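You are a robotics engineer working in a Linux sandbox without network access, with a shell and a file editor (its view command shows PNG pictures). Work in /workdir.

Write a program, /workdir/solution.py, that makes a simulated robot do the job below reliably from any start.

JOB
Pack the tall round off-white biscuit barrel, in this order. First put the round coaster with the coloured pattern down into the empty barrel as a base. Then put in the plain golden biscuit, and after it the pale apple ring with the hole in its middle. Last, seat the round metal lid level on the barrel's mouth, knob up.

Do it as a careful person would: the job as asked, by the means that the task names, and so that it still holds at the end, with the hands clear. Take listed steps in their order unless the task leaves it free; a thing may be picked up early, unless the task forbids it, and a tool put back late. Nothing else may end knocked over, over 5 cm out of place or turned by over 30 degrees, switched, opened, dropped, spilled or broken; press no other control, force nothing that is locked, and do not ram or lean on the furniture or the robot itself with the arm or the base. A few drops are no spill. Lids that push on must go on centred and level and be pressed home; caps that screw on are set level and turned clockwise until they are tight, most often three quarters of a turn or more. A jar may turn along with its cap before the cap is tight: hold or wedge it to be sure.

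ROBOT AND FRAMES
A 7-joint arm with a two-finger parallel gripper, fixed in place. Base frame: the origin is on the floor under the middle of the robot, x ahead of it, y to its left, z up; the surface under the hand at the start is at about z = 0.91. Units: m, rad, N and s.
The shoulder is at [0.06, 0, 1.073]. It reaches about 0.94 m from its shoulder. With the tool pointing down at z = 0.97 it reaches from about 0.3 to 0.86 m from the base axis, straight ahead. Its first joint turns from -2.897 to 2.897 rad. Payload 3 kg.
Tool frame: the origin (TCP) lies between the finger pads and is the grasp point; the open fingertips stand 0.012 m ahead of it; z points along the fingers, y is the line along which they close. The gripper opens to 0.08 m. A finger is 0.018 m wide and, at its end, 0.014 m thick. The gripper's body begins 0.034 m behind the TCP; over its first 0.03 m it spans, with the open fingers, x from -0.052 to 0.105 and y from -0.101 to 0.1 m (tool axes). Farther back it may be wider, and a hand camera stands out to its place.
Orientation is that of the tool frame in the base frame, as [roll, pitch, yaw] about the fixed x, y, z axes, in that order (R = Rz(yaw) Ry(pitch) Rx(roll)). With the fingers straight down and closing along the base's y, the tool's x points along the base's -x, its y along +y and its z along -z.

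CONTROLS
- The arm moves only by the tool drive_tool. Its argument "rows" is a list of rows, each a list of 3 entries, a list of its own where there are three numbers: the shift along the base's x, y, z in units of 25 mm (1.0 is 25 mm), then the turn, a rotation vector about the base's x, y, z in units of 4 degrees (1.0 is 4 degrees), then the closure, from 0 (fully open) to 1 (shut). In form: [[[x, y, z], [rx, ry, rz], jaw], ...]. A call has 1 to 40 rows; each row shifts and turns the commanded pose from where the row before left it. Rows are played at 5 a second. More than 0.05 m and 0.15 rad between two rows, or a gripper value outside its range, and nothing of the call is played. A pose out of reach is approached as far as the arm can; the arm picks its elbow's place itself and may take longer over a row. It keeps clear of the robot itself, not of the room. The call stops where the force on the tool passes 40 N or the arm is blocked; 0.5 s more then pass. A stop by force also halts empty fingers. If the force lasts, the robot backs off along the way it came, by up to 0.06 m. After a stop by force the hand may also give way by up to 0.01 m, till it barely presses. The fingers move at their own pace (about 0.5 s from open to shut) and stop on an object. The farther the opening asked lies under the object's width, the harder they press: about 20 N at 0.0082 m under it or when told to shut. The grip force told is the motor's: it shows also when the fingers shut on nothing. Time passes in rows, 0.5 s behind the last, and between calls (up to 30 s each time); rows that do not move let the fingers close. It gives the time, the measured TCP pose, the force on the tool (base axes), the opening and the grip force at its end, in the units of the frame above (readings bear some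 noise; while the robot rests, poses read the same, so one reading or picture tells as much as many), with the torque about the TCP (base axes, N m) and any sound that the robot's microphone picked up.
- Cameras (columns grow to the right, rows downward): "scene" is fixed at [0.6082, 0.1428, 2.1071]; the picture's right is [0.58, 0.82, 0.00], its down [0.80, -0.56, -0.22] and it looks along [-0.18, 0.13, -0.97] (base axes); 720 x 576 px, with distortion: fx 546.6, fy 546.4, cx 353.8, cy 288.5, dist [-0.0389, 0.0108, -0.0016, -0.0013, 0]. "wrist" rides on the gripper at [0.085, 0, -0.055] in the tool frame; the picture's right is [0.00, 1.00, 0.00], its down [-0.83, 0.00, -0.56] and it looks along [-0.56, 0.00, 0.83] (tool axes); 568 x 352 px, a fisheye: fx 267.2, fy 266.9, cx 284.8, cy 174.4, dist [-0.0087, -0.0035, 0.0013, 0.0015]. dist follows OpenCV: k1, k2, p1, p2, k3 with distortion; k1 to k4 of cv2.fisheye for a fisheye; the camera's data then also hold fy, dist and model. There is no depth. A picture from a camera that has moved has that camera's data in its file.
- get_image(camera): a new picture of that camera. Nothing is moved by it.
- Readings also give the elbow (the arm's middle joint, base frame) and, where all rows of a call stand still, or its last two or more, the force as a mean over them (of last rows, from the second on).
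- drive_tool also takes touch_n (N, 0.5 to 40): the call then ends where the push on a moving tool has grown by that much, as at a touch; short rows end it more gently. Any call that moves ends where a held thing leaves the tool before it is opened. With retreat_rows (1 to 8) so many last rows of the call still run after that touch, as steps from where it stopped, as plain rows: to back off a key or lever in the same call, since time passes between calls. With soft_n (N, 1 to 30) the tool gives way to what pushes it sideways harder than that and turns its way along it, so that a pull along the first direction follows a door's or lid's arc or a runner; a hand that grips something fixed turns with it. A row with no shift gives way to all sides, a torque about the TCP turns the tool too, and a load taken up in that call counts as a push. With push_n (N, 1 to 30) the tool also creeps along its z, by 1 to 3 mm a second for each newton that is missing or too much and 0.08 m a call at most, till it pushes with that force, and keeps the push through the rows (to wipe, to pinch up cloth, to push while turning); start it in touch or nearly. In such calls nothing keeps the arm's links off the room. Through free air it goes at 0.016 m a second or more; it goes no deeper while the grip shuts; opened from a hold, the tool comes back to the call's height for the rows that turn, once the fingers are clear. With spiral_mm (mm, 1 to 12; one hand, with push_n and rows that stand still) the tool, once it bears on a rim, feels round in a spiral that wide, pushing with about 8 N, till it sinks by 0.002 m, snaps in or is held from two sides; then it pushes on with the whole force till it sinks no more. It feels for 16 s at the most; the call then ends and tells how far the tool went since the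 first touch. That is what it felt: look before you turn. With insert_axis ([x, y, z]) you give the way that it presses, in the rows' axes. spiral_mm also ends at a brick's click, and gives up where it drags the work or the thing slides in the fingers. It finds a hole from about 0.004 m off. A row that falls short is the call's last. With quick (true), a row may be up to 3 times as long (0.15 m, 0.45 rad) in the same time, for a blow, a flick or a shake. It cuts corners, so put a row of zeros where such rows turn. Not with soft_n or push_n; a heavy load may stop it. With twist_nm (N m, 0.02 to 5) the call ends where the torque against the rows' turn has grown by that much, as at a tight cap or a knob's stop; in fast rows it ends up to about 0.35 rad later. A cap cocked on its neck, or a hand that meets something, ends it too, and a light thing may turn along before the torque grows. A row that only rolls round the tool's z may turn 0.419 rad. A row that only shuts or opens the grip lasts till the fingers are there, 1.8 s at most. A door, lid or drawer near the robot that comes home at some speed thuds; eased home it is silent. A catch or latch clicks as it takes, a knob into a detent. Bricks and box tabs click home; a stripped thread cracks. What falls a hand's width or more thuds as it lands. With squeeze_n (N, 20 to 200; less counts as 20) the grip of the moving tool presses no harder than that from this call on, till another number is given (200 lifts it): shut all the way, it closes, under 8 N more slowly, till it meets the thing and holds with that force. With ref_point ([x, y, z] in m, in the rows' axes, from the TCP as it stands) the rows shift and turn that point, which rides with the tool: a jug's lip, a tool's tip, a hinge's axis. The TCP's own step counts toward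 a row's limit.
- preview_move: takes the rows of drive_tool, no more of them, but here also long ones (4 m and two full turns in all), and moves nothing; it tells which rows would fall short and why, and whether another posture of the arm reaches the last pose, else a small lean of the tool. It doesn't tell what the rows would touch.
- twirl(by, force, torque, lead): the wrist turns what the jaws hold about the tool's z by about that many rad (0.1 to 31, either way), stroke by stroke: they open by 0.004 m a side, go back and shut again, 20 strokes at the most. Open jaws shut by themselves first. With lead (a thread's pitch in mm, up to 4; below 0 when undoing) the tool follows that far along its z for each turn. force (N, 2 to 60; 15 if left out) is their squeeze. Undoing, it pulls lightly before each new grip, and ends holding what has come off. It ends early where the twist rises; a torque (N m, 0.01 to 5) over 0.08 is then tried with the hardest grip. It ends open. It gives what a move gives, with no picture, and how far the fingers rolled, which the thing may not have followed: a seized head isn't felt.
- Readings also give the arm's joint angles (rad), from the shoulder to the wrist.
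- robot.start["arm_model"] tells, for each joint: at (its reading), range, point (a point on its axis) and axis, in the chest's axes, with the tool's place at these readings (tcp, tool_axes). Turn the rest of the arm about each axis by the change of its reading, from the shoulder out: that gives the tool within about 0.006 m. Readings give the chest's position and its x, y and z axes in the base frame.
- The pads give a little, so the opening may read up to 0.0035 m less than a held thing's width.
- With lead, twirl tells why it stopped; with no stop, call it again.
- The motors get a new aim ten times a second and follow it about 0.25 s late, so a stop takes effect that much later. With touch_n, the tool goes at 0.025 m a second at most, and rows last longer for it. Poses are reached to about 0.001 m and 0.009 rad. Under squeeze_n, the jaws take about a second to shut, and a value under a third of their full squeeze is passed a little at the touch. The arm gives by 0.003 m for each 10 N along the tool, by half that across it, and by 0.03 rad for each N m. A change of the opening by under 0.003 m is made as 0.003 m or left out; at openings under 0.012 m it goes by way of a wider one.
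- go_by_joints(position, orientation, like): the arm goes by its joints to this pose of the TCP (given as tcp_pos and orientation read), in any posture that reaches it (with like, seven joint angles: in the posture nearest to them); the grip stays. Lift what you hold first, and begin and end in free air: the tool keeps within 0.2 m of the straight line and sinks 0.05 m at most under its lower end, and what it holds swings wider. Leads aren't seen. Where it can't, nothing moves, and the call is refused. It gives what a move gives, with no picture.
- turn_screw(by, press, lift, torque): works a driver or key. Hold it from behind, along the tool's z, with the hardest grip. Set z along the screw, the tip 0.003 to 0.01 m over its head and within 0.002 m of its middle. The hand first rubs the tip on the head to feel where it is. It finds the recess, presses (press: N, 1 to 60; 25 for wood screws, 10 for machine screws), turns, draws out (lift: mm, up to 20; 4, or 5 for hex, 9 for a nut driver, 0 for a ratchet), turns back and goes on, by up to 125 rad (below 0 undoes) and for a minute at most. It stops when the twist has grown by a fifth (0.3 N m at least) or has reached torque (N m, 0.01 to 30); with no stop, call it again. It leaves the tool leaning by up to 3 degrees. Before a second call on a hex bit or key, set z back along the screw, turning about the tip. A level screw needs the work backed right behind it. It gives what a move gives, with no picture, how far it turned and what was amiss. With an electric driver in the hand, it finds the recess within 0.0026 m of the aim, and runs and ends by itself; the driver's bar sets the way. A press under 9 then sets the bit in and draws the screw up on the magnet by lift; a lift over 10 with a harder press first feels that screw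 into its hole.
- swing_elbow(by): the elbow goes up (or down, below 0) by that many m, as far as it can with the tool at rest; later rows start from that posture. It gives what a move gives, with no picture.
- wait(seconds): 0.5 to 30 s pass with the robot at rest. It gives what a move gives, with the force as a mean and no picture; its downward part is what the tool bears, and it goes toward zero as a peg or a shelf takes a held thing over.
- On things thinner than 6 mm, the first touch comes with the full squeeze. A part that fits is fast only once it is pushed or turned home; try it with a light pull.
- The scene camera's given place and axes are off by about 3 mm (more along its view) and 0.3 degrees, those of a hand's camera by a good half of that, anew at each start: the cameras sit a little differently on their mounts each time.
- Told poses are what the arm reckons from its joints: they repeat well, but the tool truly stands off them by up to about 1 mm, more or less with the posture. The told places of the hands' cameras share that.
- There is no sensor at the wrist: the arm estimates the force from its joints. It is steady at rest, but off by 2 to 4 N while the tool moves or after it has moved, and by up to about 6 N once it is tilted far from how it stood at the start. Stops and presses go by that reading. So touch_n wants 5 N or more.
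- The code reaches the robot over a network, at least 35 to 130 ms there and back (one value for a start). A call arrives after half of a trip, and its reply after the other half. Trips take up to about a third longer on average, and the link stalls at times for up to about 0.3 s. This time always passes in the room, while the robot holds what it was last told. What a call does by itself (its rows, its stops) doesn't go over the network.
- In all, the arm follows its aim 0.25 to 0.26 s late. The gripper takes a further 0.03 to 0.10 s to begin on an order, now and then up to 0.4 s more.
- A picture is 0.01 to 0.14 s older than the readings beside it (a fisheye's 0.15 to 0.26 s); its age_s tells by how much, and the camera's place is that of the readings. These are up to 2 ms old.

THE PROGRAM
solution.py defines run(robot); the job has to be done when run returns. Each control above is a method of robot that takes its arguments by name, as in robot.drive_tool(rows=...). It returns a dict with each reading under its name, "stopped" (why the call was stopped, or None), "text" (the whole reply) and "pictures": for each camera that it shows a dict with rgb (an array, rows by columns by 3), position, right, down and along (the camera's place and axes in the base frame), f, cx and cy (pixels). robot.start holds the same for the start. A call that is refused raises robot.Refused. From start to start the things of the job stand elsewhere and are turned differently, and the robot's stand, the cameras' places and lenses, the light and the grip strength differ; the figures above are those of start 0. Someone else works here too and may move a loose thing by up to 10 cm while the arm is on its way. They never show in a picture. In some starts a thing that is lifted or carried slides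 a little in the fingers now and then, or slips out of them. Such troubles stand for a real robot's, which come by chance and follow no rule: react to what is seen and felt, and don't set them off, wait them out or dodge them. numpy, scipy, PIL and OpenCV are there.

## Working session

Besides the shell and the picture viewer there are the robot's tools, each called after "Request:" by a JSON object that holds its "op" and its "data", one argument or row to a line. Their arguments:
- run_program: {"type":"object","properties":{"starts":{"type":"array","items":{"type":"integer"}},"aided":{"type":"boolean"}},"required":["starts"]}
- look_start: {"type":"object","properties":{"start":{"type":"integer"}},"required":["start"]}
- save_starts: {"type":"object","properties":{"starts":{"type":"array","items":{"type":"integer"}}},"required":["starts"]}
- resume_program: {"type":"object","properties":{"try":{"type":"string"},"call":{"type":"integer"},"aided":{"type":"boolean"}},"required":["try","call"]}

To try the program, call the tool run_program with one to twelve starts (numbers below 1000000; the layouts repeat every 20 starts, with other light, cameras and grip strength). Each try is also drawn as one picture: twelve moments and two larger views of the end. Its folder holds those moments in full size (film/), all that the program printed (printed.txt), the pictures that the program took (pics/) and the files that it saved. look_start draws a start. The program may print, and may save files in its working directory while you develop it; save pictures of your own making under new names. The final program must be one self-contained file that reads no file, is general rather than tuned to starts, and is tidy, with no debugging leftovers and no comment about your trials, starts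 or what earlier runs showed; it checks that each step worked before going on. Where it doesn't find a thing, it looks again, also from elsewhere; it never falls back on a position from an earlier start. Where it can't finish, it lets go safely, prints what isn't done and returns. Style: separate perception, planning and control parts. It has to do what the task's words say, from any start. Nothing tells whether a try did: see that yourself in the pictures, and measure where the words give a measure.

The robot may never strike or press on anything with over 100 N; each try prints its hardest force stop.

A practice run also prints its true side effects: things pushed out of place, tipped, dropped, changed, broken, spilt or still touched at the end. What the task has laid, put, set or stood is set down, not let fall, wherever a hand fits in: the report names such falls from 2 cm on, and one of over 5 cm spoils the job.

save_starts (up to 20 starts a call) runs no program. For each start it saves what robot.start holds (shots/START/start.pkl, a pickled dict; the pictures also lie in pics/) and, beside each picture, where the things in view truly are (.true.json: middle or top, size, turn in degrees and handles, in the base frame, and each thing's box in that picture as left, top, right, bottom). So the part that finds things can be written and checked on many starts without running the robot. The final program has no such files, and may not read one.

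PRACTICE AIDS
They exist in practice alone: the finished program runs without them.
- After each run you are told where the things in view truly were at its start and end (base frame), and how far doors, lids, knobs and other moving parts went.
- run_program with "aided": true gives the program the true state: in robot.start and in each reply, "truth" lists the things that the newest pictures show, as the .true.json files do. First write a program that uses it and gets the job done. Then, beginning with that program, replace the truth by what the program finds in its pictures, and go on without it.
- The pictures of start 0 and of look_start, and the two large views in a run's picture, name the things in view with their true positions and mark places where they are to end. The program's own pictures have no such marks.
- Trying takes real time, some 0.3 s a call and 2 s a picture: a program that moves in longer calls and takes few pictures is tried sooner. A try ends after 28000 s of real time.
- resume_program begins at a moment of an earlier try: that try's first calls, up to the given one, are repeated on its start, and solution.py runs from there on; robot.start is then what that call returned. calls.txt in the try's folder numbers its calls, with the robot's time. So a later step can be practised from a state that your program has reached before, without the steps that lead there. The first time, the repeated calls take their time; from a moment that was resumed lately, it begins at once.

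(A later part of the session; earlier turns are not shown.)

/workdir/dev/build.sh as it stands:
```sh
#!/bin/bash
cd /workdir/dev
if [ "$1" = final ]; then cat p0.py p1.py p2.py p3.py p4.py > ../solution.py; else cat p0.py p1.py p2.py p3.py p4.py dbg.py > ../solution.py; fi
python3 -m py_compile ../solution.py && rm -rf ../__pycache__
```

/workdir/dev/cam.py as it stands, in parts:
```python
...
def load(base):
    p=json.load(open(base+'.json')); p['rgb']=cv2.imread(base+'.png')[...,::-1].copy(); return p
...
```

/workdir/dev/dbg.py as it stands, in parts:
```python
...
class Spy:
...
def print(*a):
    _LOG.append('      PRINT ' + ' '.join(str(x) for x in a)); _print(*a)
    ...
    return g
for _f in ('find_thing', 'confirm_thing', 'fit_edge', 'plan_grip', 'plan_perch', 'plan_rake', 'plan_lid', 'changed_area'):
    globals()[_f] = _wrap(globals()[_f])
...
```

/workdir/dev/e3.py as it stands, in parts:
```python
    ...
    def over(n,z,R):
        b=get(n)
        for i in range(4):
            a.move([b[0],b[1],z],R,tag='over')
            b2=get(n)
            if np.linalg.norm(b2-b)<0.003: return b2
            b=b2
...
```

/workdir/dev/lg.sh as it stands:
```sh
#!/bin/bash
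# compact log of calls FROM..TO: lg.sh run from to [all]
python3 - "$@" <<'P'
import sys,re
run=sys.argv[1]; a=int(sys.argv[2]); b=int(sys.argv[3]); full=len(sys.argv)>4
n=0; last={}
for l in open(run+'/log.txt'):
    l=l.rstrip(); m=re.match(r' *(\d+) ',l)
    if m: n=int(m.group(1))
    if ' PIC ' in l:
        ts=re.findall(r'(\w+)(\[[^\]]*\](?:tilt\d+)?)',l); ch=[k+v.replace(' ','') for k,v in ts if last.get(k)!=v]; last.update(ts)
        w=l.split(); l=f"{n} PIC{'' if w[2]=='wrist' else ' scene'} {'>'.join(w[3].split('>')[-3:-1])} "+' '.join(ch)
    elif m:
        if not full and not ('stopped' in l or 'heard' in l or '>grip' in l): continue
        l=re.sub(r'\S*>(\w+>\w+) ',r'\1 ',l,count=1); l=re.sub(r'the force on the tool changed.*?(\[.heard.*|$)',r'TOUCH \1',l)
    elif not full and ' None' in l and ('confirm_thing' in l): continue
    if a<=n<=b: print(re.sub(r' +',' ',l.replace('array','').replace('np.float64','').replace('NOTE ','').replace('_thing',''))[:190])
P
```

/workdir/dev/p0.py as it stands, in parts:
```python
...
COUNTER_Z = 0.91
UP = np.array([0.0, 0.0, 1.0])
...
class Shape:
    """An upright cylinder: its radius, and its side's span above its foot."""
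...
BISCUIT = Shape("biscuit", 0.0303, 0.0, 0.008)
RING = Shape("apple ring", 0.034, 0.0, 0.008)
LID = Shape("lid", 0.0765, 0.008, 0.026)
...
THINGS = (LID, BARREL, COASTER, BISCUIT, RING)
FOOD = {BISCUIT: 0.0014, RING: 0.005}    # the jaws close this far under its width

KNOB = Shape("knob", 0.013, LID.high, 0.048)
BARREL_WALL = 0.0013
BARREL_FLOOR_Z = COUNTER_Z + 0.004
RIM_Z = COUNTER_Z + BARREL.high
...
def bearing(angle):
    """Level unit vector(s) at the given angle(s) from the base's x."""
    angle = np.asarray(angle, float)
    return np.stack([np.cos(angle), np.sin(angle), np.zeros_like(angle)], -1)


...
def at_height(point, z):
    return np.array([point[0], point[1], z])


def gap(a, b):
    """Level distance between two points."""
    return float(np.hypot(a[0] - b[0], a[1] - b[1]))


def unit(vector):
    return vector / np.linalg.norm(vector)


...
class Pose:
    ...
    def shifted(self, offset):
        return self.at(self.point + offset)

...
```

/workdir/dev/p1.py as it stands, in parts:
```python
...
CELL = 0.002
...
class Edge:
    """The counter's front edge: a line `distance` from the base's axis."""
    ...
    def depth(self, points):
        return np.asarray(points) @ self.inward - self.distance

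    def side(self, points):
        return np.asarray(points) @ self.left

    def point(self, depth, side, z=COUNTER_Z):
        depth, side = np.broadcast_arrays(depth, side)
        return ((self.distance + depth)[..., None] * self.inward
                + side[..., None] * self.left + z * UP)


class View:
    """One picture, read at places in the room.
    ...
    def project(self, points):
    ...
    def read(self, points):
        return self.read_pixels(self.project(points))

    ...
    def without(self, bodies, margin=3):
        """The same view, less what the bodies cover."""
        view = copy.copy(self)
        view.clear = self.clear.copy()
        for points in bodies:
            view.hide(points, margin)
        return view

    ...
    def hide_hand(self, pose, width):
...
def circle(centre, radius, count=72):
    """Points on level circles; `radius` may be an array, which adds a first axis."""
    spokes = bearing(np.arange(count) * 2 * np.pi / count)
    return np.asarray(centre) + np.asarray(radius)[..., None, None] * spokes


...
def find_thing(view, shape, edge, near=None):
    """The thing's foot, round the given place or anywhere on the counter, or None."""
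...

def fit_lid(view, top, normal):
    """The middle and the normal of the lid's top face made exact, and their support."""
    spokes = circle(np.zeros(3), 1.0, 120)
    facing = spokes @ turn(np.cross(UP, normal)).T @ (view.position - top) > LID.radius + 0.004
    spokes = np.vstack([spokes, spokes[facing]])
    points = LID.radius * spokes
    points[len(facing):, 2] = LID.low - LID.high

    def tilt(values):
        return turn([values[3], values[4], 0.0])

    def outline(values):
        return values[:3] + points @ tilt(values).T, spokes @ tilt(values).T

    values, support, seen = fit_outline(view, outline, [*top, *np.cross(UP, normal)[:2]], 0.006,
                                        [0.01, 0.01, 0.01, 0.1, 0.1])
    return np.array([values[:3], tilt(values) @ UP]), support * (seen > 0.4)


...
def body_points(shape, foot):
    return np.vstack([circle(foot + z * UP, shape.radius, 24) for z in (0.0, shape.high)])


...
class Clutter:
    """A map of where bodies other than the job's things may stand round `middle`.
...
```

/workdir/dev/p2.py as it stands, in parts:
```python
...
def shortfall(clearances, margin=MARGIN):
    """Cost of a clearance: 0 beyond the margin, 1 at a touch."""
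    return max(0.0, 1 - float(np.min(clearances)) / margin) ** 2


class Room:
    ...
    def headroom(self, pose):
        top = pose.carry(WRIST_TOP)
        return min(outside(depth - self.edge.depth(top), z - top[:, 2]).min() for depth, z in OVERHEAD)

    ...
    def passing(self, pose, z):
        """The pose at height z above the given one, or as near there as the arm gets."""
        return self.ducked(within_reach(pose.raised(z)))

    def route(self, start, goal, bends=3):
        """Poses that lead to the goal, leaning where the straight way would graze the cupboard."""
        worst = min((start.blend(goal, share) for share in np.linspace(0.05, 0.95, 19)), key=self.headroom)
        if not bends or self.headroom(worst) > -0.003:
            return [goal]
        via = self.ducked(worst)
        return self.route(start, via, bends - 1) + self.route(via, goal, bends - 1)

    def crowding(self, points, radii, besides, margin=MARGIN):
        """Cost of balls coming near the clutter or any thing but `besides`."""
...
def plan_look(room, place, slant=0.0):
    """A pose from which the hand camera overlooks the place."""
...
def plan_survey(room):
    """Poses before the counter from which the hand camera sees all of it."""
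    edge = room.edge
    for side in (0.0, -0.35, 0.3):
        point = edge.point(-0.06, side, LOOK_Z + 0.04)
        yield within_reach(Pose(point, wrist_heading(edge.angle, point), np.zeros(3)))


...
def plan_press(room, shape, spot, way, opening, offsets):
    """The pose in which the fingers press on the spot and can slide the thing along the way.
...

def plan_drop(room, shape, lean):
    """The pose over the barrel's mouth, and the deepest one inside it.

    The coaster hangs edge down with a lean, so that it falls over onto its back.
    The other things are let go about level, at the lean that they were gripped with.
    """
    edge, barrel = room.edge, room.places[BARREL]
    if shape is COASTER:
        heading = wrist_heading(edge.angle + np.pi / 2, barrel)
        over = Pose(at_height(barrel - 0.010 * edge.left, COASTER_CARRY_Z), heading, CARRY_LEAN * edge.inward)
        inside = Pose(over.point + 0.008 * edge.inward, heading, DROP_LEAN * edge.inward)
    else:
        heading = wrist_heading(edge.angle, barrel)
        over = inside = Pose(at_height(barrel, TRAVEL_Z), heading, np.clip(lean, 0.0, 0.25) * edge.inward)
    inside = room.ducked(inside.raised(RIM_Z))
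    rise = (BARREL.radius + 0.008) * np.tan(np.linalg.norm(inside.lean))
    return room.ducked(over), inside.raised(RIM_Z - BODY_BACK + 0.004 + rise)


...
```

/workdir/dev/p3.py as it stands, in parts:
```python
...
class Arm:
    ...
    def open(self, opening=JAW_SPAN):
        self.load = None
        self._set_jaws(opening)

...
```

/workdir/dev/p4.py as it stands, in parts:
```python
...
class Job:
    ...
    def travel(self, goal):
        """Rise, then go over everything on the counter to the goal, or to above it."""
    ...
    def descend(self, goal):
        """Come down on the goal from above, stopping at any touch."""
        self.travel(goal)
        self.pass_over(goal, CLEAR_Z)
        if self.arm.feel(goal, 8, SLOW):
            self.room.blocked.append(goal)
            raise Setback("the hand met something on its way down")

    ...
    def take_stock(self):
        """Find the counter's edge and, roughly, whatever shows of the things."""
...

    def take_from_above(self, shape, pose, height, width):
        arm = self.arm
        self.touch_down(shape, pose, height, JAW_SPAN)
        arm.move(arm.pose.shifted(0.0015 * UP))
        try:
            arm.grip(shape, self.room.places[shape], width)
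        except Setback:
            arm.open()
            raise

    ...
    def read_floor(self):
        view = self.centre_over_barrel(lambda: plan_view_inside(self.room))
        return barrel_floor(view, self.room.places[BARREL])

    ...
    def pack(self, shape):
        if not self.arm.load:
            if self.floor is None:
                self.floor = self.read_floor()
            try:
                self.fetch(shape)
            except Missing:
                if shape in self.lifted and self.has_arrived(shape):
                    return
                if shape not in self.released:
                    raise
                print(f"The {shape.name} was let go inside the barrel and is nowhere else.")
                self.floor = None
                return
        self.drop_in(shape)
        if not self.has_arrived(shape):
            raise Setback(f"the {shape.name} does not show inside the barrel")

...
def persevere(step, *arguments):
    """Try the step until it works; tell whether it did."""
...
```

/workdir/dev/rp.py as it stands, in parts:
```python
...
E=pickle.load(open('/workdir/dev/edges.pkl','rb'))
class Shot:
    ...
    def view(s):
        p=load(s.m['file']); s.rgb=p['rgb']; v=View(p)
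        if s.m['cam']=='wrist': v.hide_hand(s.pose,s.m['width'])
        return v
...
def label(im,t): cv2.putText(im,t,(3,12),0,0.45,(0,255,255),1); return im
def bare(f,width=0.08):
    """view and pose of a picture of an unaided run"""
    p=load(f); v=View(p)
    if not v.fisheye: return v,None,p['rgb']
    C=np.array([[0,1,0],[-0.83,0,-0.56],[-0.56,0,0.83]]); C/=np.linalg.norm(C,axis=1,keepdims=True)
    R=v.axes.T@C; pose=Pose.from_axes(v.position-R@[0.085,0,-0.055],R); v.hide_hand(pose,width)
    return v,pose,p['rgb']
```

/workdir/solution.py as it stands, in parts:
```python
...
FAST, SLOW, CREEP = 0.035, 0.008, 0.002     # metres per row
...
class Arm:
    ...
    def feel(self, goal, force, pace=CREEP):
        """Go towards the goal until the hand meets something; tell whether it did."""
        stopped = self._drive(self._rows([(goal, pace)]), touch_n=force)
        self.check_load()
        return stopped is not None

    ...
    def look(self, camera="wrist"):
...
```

View /tmp/m.png

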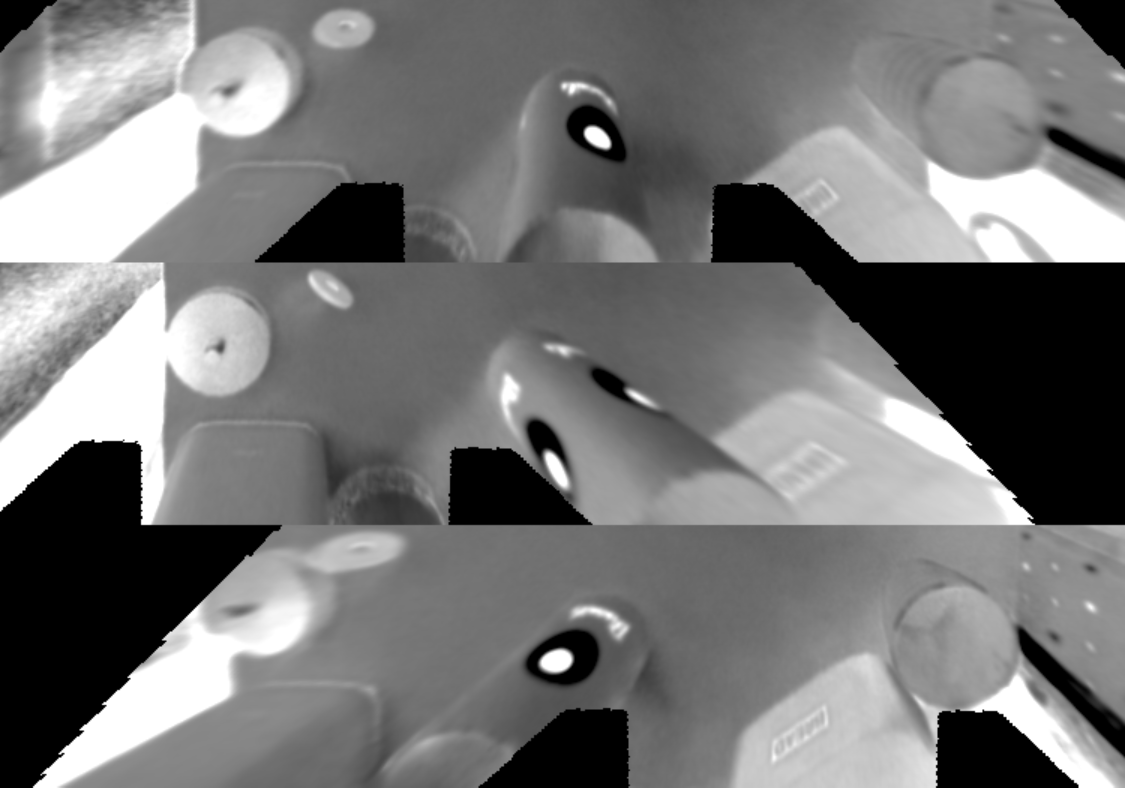

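```bash
cd /workdir/dev; python3 - <<'P'
def sub(f,a,b):
    s=open(f).read(); assert s.count(a)==1,(f,a,s.count(a)); open(f,'w').write(s.replace(a,b))
sub('p1.py','''def fit_lid(view, top, normal):
''','''def yellowness(view, points):
    colours, clear = view.read(points)
    return np.where(clear, colours[..., 2], np.nan)


def upright_disc(foot, normal, radius, count=16):
    """Points round a disc that stands on its rim at `foot`."""
    spokes = circle(np.zeros(3), 1.0, count) @ [np.cross(normal, UP), UP, normal]
    return foot + radius * (UP + spokes)


def find_upright(views, shape, edge):
    """Foot and normal of a piece of food that stands on its rim, or None.

    Small yellowish patches that all views show above the counter are tried as discs.
    """
    def shares_of_rim(disc):
        rim = upright_disc(*disc, shape.radius)
        middle = rim.mean(0)
        both_sides = middle + np.multiply.outer([0.7, 1.3], rim - middle)
        return [np.mean(np.subtract(*yellowness(view, both_sides)) > 0.05) for view in views]

    places = edge.point(np.arange(0.0, 0.3, CELL)[:, None], np.arange(-0.75, 0.75, CELL),
                        COUNTER_Z + 1.6 * shape.radius)
    tints = np.array([tint - np.nanmedian(tint) for tint in (yellowness(view, places) for view in views)])
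    patches, count = ndimage.label(((tints > 0.05).sum(0) >= 2) & ~(tints <= 0.05).any(0))
    areas = np.bincount(patches.ravel()) * CELL ** 2
    shifts = np.linspace(-0.01, 0.01, 5)
    discs = [(at_height(places[patches == patch].mean(0), COUNTER_Z) + [x, y, 0.0], normal)
             for patch in range(1, count + 1) if 1.5e-4 < areas[patch] < 2.5e-3
             for x in shifts for y in shifts for normal in bearing(np.arange(0.0, np.pi, 0.2))]
    best = max(discs, key=lambda disc: sum(shares_of_rim(disc)), default=None)
    return best if best and sum(shares_of_rim(best)) > 1.6 else None


def fit_lid(view, top, normal):
''')
P
cat > t45.py <<'P'
exec(open('/workdir/dev/rp.py').read())
import json
def triples(r):
    e=Edge(*E[int(r.split('start')[1])%20]); T=[]
    for f in sorted(glob.glob(r+'/pics/*_wrist.json')):
        d=json.load(open(f)); p=np.array(d['position'])
        if abs(p[2]-1.325)<.006 and e.depth(p)<.05: T.append((f[:-5],float(e.side(p))))
    for a,b,c in zip(T,T[1:],T[2:]):
        if abs(a[1])<.05 and b[1]<-.2 and c[1]>.2: yield e,[a[0],b[0],c[0]]
def inject(f,sh,foot,n,gain):
    p=load(f); v=View(p); rgb=p['rgb'].astype(np.float32); m=np.zeros(rgb.shape[:2],np.uint8)
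    P=np.vstack([upright_disc(foot+k*n,n,sh.radius,40) for k in (-.004,.004)])
    cv2.fillConvexPoly(m,cv2.convexHull(np.round(v.project(P)).astype(np.int32)),1)
    rgb[m>0]=np.clip(np.median(rgb[m>0],axis=0)*gain,0,255) if m.any() else 0; p['rgb']=rgb; return p
if __name__=='__main__':
  rng=np.random.default_rng(0); sets=[]
  for r in sorted(glob.glob('/workdir/runs/0[2-5]*')):
    for k,(e,fs) in enumerate(triples(r)):
        if k>1: break
        views=[bare(f)[0] for f in fs]; t=time.time()
        print(os.path.basename(r),[find_upright(views,sh,e) for sh in (RING,BISCUIT)],round(time.time()-t,1))
        if k==0 and '2221' not in r: sets.append((e,fs))
  ok=n=0
  for e,fs in sets:
    for _ in range(5):
        sh=(RING,BISCUIT)[rng.integers(2)]; foot=e.point(rng.uniform(.03,.09),rng.uniform(-.35,.35)); nn=bearing(rng.uniform(0,3.14))
        views=[]
        for f in fs:
            v=View(inject(f,sh,foot,nn,np.array([1.05,1.05,.88] if sh is RING else [.85,.62,.35]))); v.hide_hand(bare(f)[1],.08); views.append(v)
        r=find_upright(views,sh,e); n+=1
        good=r is not None and gap(r[0],foot)<.012 and abs(r[1]@nn)>.9; ok+=good
        if not good: print('miss',fs[0][14:30],sh.name,e.depth(foot).round(3),e.side(foot).round(3),(nn@e.inward).round(2),r and (gap(r[0],foot),r[1]@nn))
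  print(ok,n)
P
time python3 t45.py
```

```text
021_start17 [(array([0.24 , 0.775, 0.91 ]), array([-0.227,  0.974,  0.   ])), (array([0.238, 0.781, 0.91 ]), array([-0.227,  0.974,  0.   ]))] 2.0
021_start17 [(array([0.24 , 0.776, 0.91 ]), array([-0.227,  0.974,  0.   ])), (array([0.241, 0.776, 0.91 ]), array([-0.416,  0.909,  0.   ]))] 1.3
028_start17 [None, None] 1.2
028_start17 [(array([0.579, 0.356, 0.91 ]), array([-0.857,  0.516,  0.   ])), None] 1.8
028_start4 [None, None] 1.5
028_start8 [(array([0.702, 0.228, 0.91 ]), array([1., 0., 0.])), None] 1.6
032_start1 [(array([0.5  , 0.338, 0.91 ]), array([0.697, 0.717, 0.   ])), (array([0.504, 0.338, 0.91 ]), array([0.54 , 0.841, 0.   ]))] 1.3
032_start22 [(array([0.261, 0.498, 0.91 ]), array([0.921, 0.389, 0.   ])), (array([0.298, 0.493, 0.91 ]), array([-0.589,  0.808,  0.   ]))] 2.5
032_start45 [(array([0.757, 0.197, 0.91 ]), array([0.98 , 0.199, 0.   ])), (array([0.319, 0.53 , 0.91 ]), array([-0.227,  0.974,  0.   ]))] 2.1
032_start73 [(array([0.566, 0.355, 0.91 ]), array([0.17 , 0.985, 0.   ])), (array([0.56 , 0.354, 0.91 ]), array([0.54 , 0.841, 0.   ]))] 1.7
035_start17 [(array([0.246, 0.751, 0.91 ]), array([0.362, 0.932, 0.   ])), (array([0.243, 0.759, 0.91 ]), array([-0.227,  0.974,  0.   ]))] 1.9
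037_start101 [None, None] 0.6
037_start105 [None, None] 0.9
039_start204 [None, None] 0.4
041_start1084 [None, None] 1.5
042_start1168 [None, None] 1.2
047_start2221 [None, None] 0.7
047_start2221 [(array([ 0.534, -0.304,  0.91 ]), array([-0.857,  0.516,  0.   ])), (array([ 0.531, -0.31 ,  0.91 ]), array([-0.857,  0.516,  0.   ]))] 0.9
050_start2138 [None, None] 0.7
miss 032_start1/pics/ apple ring 0.074 0.148 -0.98 (0.1963471614259272, np.float64(-0.5276834392584032))
miss 032_start22/pics apple ring 0.037 0.16 -0.53 (0.009412813351125605, np.float64(0.7569840773812874))
miss 032_start22/pics biscuit 0.031 0.255 -0.66 (0.016165297693230232, np.float64(0.6364167837251888))
miss 032_start73/pics apple ring 0.044 -0.263 0.62 (0.013022217208435952, np.float64(0.956906333431523))
miss 035_start17/pics biscuit 0.052 -0.295 0.3 (0.0042642245982217105, np.float64(0.8521112126298317))
miss 037_start101/pic apple ring 0.059 0.334 -0.76 (0.012639849205405094, np.float64(0.9723580410605657))
miss 050_start2138/pi apple ring 0.069 0.29 0.84 (0.012915304590827842, np.float64(0.9790713432868776))
miss 050_start2138/pi biscuit 0.083 -0.289 0.13 None
67 75
real	1m41.236s
user	1m36.211s
sys	0m2.017s
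```

```bash
cd /workdir/dev; cat > t46.py <<'P'
exec(open('/workdir/dev/t45.py').read().split("if __name__")[0])
def shares(views,sh,disc):
    rim=upright_disc(*disc,sh.radius); m=rim.mean(0); b=m+np.multiply.outer([.7,1.3],rim-m)
    return np.array([np.mean(np.subtract(*yellowness(v,b))>.05) for v in views])
def known(views,e):
    P={}
    for sh in THINGS:
        for v in views:
            f=find_thing(v,sh,e)
            if f is not None: P[sh]=f; break
    return P
rng=np.random.default_rng(0); T=[]
for r in sorted(glob.glob('/workdir/runs/0[2-5]*')):
    for k,(e,fs) in enumerate(triples(r)):
        if k>1: break
        raw=[bare(f)[0] for f in fs]; P=known(raw,e)
        if '2221' in r: P.pop(RING,None)
        bodies=[body_points(s,f) for s,f in P.items()]
        views=[v.without(bodies) for v in raw]
        for sh in (RING,BISCUIT):
            d=find_upright(views,sh,e)
            if d: print(os.path.basename(r),sh.name,d[0],shares(views,sh,d),[s.name for s in P])
        if k==0 and '2221' not in r:
            for _ in range(5):
                sh=(RING,BISCUIT)[rng.integers(2)]; foot=e.point(rng.uniform(.03,.14),rng.uniform(-.35,.35)); nn=bearing(rng.uniform(0,3.14))
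                if any(gap(foot,f)<s.radius+.04 for s,f in P.items()): continue
                vs=[]
                for f in fs:
                    v=View(inject(f,sh,foot,nn,np.array([1.05,1.05,.88] if sh is RING else [.85,.62,.35]))); v.hide_hand(bare(f)[1],.08); vs.append(v.without(bodies))
                d=find_upright(vs,sh,e)
                T.append((np.nan,0,0) if d is None else (gap(d[0],foot)*1000,abs(d[1]@nn),shares(vs,sh,d).sum()))
T=np.array(T); print(len(T),'missed',np.isnan(T[:,0]).sum()); print(np.sort(T[:,0]).round()); print(np.sort(T[:,1]).round(2)); print(np.sort(T[:,2]).round(2))
P
time python3 t46.py
```

```text
035_start17 biscuit [0.244 0.762 0.91 ] [0.875 0.312 0.625] ['lid', 'barrel', 'apple ring']
047_start2221 apple ring [ 0.529 -0.309  0.91 ] [1.    0.875 0.688] ['lid', 'barrel']
047_start2221 biscuit [ 0.526 -0.295  0.91 ] [0.75  0.812 0.812] ['lid', 'barrel']
52 missed 0
[ 1.  1.  1.  2.  2.  2.  2.  2.  2.  2.  3.  3.  3.  3.  3.  3.  3.  3.  3.  3.  3.  4.  4.  4.  4.  4.  4.  4.  5.  5.  5.  5.  6.  6.  6.  6.  6.  7.  7.  7.  8.  8.  8.  8.  8. 10. 10. 10. 10.
 12. 12. 14.]
[0.94 0.94 0.94 0.94 0.95 0.95 0.95 0.95 0.96 0.96 0.96 0.96 0.97 0.97 0.97 0.97 0.97 0.97 0.97 0.98 0.98 0.98 0.98 0.98 0.98 0.98 0.98 0.99 0.99 0.99 0.99 0.99 0.99 0.99 0.99 0.99 0.99 0.99 0.99
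 0.99 1.   1.   1.   1.   1.   1.   1.   1.   1.   1.   1.   1.  ]
[1.88 1.94 2.   2.06 2.19 2.25 2.25 2.25 2.31 2.38 2.38 2.38 2.38 2.38 2.38 2.38 2.38 2.44 2.44 2.44 2.5  2.5  2.5  2.5  2.5  2.56 2.56 2.62 2.62 2.62 2.62 2.62 2.62 2.69 2.69 2.69 2.69 2.69 2.69
 2.75 2.81 2.81 2.81 2.81 2.88 2.88 2.94 2.94 2.94 2.94 3.   3.  ]
real	1m17.966s
user	1m16.301s
sys	0m1.385s
```

```bash
cd /workdir/dev; python3 - <<'P'
def sub(f,a,b):
    s=open(f).read(); assert s.count(a)==1,(f,a,s.count(a)); open(f,'w').write(s.replace(a,b))
sub('p1.py','sum(shares_of_rim(best)) > 1.6','sum(shares_of_rim(best)) > 1.7')
sub('p0.py','''KNOB = Shape("knob", 0.013, LID.high, 0.048)
''','''KNOB = Shape("knob", 0.013, LID.high, 0.048)
ON_RIM = Shape("room taken by food that stands on its rim", 0.048, 0.0, 0.075)
''')
sub('p2.py','''def plan_drop(room, shape, lean):
''','''def plan_tip(room, shape, foot, normal):
    """The pose of the shut fingers beside a thing on its rim, and the way that tips it over."""
    def cost(way):
        lying = foot + shape.radius * unit(way)
        return (room.crowding(np.array([foot - 0.7 * way, lying]), shape.radius, shape)
                + 4 * shortfall(room.edge.depth(lying) - shape.radius, 0.05))

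    way = min(0.06 * normal, -0.06 * normal, key=cost)
    return plan_press(room, shape, foot - 0.7 * way + shape.radius * UP, way, 0.0, [0.0]), way


def plan_drop(room, shape, lean):
''')
sub('p4.py','''    def take_from_above(self, shape''','''    def tip_over(self, shape):
        """Lay the thing flat if it has come to stand on its rim."""
        arm, room = self.arm, self.room
        known, views = [body_points(*thing) for thing in room.places.items()], []
        for pose in plan_survey(room):
            self.travel(pose)
            views.append(arm.look().without(known))
        upright = find_upright(views, shape, room.edge)
        if upright is None:
            return
        foot, normal = upright
        self.travel(plan_look(room, foot))
        room.clutter = Clutter(arm.look(), room.edge, foot, {**room.places, ON_RIM: foot})
        pose, way = plan_tip(room, shape, foot, normal)
        arm.open(0.0)
        self.descend(pose)
        arm.feel(pose.shifted(way), 6, SLOW)
        room.places[shape] = foot + shape.radius * unit(way)

    def take_from_above(self, shape''')
sub('p4.py','''                if shape not in self.released:
                    raise
                print(f"The {shape.name} was let go inside the barrel and is nowhere else.")
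                self.floor = None
                return
''','''                if shape in self.released:
                    print(f"The {shape.name} was let go inside the barrel and is nowhere else.")
                    self.floor = None
                    return
                if shape in FOOD:
                    self.tip_over(shape)
                raise
''')
sub('dbg.py',"'plan_lid', ","'plan_lid', 'find_upright', 'plan_tip', ")
P
cat > x11.py <<'P'

def run(robot):
    spy=Spy(robot); job=Job(spy); arm=job.arm
    try:
        arm.open(); job.take_stock(); room=job.room; room.places.pop(RING,None); job.lifted.add(RING)
        job.floor=job.read_floor(); a=arm.pose
        for name in ('old','new'):
            job.travel(a); b=room.passing(a,1.27)
            for via in ([b] if name=='old' else room.route(arm.pose,b)):
                hit=arm.feel(via,5,SLOW)
                if hit: break
            print(name,'touch',hit,arm.pose.point,room.headroom(arm.pose))
        print(persevere(job.pack,RING),persevere(job.close_barrel)); persevere(job.stand_clear)
    finally:
        open('log.txt', 'w').write('\n'.join(_LOG) + '\n'); pickle.dump(_META, open('meta.pkl', 'wb'))
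P
cd ..; bash dev/build.sh; cat dev/x11.py >> solution.py
```

```text
(no output)
```

Request:
{"op": "resume_program", "data": {
  "try": "runs/047_start2221",
  "call": 94,
  "aided": true
}}

```text
start 2221: the program ran to its end; ended at 500 s after 179 calls; force stops 0; side effects: none; picture: runs/051_start2221/film.png
truly, at the start (base frame, m): coaster middle [0.601, 0.208, 0.913], turned 140.0 degrees; biscuit barrel middle [0.686, 0.016, 1.0], turned 7.0 degrees; biscuit middle [0.519, 0.358, 0.914], turned 14.0 degrees; apple ring middle [0.526, -0.29, 0.914], turned -136.0 degrees; biscuit barrel lid middle [0.618, -0.466, 0.934], turned -41.0 degrees
truly, at the end (base frame, m): biscuit barrel middle [0.686, 0.016, 1.0], turned 7.0 degrees; biscuit barrel lid middle [0.687, 0.016, 1.106], turned 17.0 degrees
truly, parts that move: toaster lever slides from 0 (shut) to 70 (open) mm: -0 at the start, -0 to -0 on the way, -0 at the end; kettle lid turns from 0 (shut) to 82 (open) degrees: -0 at the start, -0 to -0 on the way, -0 at the end; top alcove drawer slides from 0 (shut) to 400 (open) mm: 0 at the start, 0 to 0 on the way, 0 at the end; kettle switch turns from 0 (shut) to 14 (open) degrees: 0 at the start, 0 to 0 on the way, 0 at the end; middle alcove drawer slides from 0 (shut) to 400 (open) mm: 0 at the start, 0 to 0 on the way, 0 at the end
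old touch True [0.685  0.0548 1.2697] 0.006598017203016587
new touch True [0.6853 0.0558 1.2666] 0.004265323883305833
Setback: the jaws did not get hold of the apple ring.
Setback: the apple ring slipped out of the fingers.
True True
```

```bash
cd /workdir; bash dev/lg.sh runs/051_start2221 1 24 all | grep -v "^ confirm\|^ find\|fit_edge" | cut -c1-200;  bash dev/lg.sh runs/051_start2221 25 140 | grep -v "^ confirm" | cut -c1-180
```

```text
 1 [152] _set_jaws>_work_jaws p=[0.5259, -0.2882, 1.1326] F=[-0.8, -2.6, 1.5] w=0.0798 g=0.1 ['heard: thud']
2 PIC scene _run_code>take_stock coaster[0.664,0.018,0.917] barrel[0.686,0.016,1.0] biscuit[0.691,0.037,0.924] ring[0.526,-0.289,0.914] lid[0.618,-0.466,0.934]
 3 [155] pass_over>stroke p=[0.5256, -0.2882, 1.2698] F=[-0.8, -2.4, -0.9] w=0.0798 g=0.2
 4 [157] pass_over>stroke p=[0.4219, -0.0002, 1.2693] F=[-1.8, -3.7, 2.4] w=0.0798 g=0.1
5 PIC locate>hints 
 6 [159] pass_over>stroke p=[0.6332, 0.0163, 1.2292] F=[-0.3, -1.2, -0.3] w=0.0798 g=0.1
7 PIC locate>overlook 
 8 [163] pass_over>stroke p=[0.6853, 0.055, 1.1313] F=[-0.5, -1.4, 1.6] w=0.0798 g=0.0
9 PIC read_floor>centre_over_barrel 
 10 [164] pass_over>stroke p=[0.6852, 0.0552, 1.1314] F=[-0.4, -1.2, 1.6] w=0.0798 g=0.1
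 11 [170] _run_code>feel {'touch_n': 5} p=[0.685, 0.0548, 1.2697] F=[-1.9, -2.9, -0.9] w=0.0798 g=0.0 stopped in row 18: TOUCH 
 PRINT old touch True [0.685 0.0548 1.2697] 0.006598017203016587
 12 [172] pass_over>stroke p=[0.6855, 0.0553, 1.1313] F=[-2.6, -2.2, 0.5] w=0.0798 g=0.1
 13 [174] _run_code>feel {'touch_n': 5} p=[0.6852, 0.0549, 1.1727] F=[-2.1, -2.1, -1.2] w=0.0798 g=0.0
 14 [176] _run_code>feel {'touch_n': 5} p=[0.6852, 0.055, 1.1859] F=[-0.3, -0.2, -1.5] w=0.0798 g=0.1
 15 [180] _run_code>feel {'touch_n': 5} p=[0.6853, 0.0558, 1.2666] F=[-1.6, 0.0, 0.6] w=0.0798 g=0.1 stopped in row 11: TOUCH 
 PRINT new touch True [0.6853 0.0558 1.2666] 0.004265323883305833
 16 [184] pass_over>stroke p=[0.4221, 0.0, 1.2695] F=[-0.1, -1.3, 1.0] w=0.0798 g=0.0
17 PIC locate>hints 
 18 [186] pass_over>stroke p=[0.499, -0.2896, 1.2308] F=[0.0, -1.5, 0.8] w=0.0798 g=0.1
19 PIC locate>overlook 
 plan_grip Pose(point=([ 0.5246, -0.2912, 0.922 ]), heading=(-0.5068177961903063), lean=([ 0., -0., 0.]))
 20 [188] pass_over>stroke p=[0.5247, -0.2902, 1.129] F=[-0.4, -1.5, 0.8] w=0.0798 g=0.1
 21 [189] pass_over>stroke p=[0.5244, -0.2912, 1.1302] F=[-0.9, -1.1, 1.3] w=0.0798 g=0.0
 22 [190] pass_over>stroke p=[0.5247, -0.292, 1.105] F=[-0.2, -2.4, 2.6] w=0.0798 g=0.1
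 23 [197] descend>feel {'touch_n': 8} p=[0.5244, -0.2909, 0.9474] F=[-0.7, -2.8, 1.6] w=0.0798 g=0.1
24 PIC hover_over>recheck 
 26 [202] touch_down>feel {'touch_n': 5} p=[0.5257, -0.2888, 0.9225] F=[-0.4, -2.9, 0.6] w=0.0798 g=0.1 stopped in row 20: TOUCH 
27 PIC touch_down>recheck 
 29 [204] _set_jaws>_work_jaws {'squeeze_n': 20} p=[0.526, -0.2888, 0.9234] F=[0.2, -2.0, -0.1] w=0.0707 g=0.1
 30 [206] _set_jaws>_work_jaws {'squeeze_n': 20} p=[0.526, -0.2888, 0.9235] F=[0.2, -1.9, 0.0] w=0.06 g=28.1 stopped in row 3: the held thing left the tool; the commanded pose is n
 PRINT Setback: the jaws did not get hold of the apple ring.
35 PIC locate>overlook ring[0.526,-0.29,0.914]
 find biscuit None
 find apple ring [ 0.5254 -0.2896 0.91 ]
 plan_grip Pose(point=([ 0.5254, -0.2896, 0.922 ]), heading=(-0.5038070721130788), lean=([ 0., -0., 0.]))
40 PIC hover_over>recheck 
 42 [228] touch_down>feel {'touch_n': 5} p=[0.5256, -0.2891, 0.9226] F=[-0.8, -0.5, 3.9] w=0.08 g=0.0 stopped in row 19: TOUCH 
43 PIC touch_down>recheck 
 45 [230] _set_jaws>_work_jaws {'squeeze_n': 20} p=[0.5255, -0.289, 0.9237] F=[-0.7, -1.0, 3.0] w=0.0715 g=0.0
 46 [231] _set_jaws>_work_jaws {'squeeze_n': 20} p=[0.5255, -0.2891, 0.9238] F=[-0.6, -1.0, 3.1] w=0.0638 g=4.6
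 49 [237] pass_over>stroke p=[0.6707, -0.0147, 1.1321] F=[1.2, -0.1, -1.1] w=0.0628 g=0.0 stopped in row 10: the held thing left the tool; the commanded pose is now the measured on
 PRINT Setback: the apple ring slipped out of the fingers.
54 PIC locate>hints ring[0.789,-0.174,0.914]
 find apple ring [ 0.781 -0.1721 0.91 ]
56 PIC locate>overlook 
 find biscuit None
 find apple ring [ 0.789 -0.1756 0.91 ]
 plan_grip Pose(point=([ 0.789 , -0.1756, 0.9228]), heading=(-0.3934861291678874), lean=([-0.0924, 0.0383, -0. ]))
 plan_rake (Pose(point=([ 0.7364, -0.2072, 0.93 ]), heading=(-0.7446131769230685), lean=([ 0., -0., 0.])), ([-0.0594, 0.0085, 0. ]))
61 PIC hover_over>recheck 
64 PIC fetch_flat>rake 
66 PIC fetch_flat>rake 
68 PIC fetch_flat>rake 
70 PIC fetch_flat>rake ring[0.787,-0.174,0.914]
72 PIC fetch_flat>rake 
74 PIC fetch_flat>rake ring[0.768,-0.171,0.914]
78 PIC locate>overlook 
 find biscuit None
 find apple ring [ 0.7677 -0.1707 0.91 ]
 plan_grip Pose(point=([ 0.7677, -0.1707, 0.9228]), heading=(-0.7424003450966865), lean=([-0.0737, 0.0676, -0. ]))
 plan_rake (Pose(point=([ 0.7212, -0.2114, 0.93 ]), heading=(-0.5753674892968362), lean=([ 0., -0., 0.])), ([-0.0599, -0.0035, 0. ]))
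83 PIC hover_over>recheck 
86 PIC fetch_flat>rake 
88 PIC fetch_flat>rake 
90 PIC fetch_flat>rake 
92 PIC fetch_flat>rake 
94 PIC fetch_flat>rake ring[0.749,-0.171,0.914]
98 PIC locate>overlook 
 find biscuit None
 find apple ring [ 0.7481 -0.1716 0.91 ]
 plan_grip Pose(point=([ 0.7481, -0.1716, 0.9247]), heading=(0.298180366659949), lean=([0.4301, 0.1322, 0. ]))
 plan_rake (Pose(point=([ 0.7018, -0.216 , 0.93 ]), heading=(-0.587526483564267), lean=([ 0., -0., 0.])), ([-0.058 , -0.0153, 0. ]))
103 PIC hover_over>recheck 
106 PIC fetch_flat>rake 
108 PIC fetch_flat>rake 
110 PIC fetch_flat>rake 
112 PIC fetch_flat>rake ring[0.748,-0.172,0.914]
114 PIC fetch_flat>rake ring[0.739,-0.174,0.914]
118 PIC locate>overlook 
 find biscuit None
 find apple ring [ 0.7374 -0.1743 0.91 ]
 plan_grip Pose(point=([ 0.7374, -0.1743, 0.9246]), heading=(0.46608121040409123), lean=([0.3573, 0.1798, 0. ]))
123 PIC hover_over>recheck 
125 [420] touch_down>feel {'touch_n': 5} p=[0.7391, -0.1725, 0.9252] F=[-1.5, -0.9, 1.1] w=0.0795 g=0.1 stopped in row 19: TOUCH 
126 PIC touch_down>recheck 
128 [422] _set_jaws>_work_jaws {'squeeze_n': 20} p=[0.739, -0.1723, 0.9266] F=[-0.7, -1.2, 0.1] w=0.0707 g=0.1
129 [423] _set_jaws>_work_jaws {'squeeze_n': 20} p=[0.739, -0.1723, 0.9266] F=[-0.7, -1.3, 0.1] w=0.0645 g=9.5
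134 PIC drop_in>centre_over_barrel ring[0.688,0.014,1.125]tilt10
137 PIC drop_in>recheck ring[0.687,0.016,1.067]tilt9
138 [434] _set_jaws>_work_jaws p=[0.6856, 0.0168, 1.0816] F=[-1.3, -1.1, 0.3] w=0.0715 g=0.0 ['heard: thud']
```

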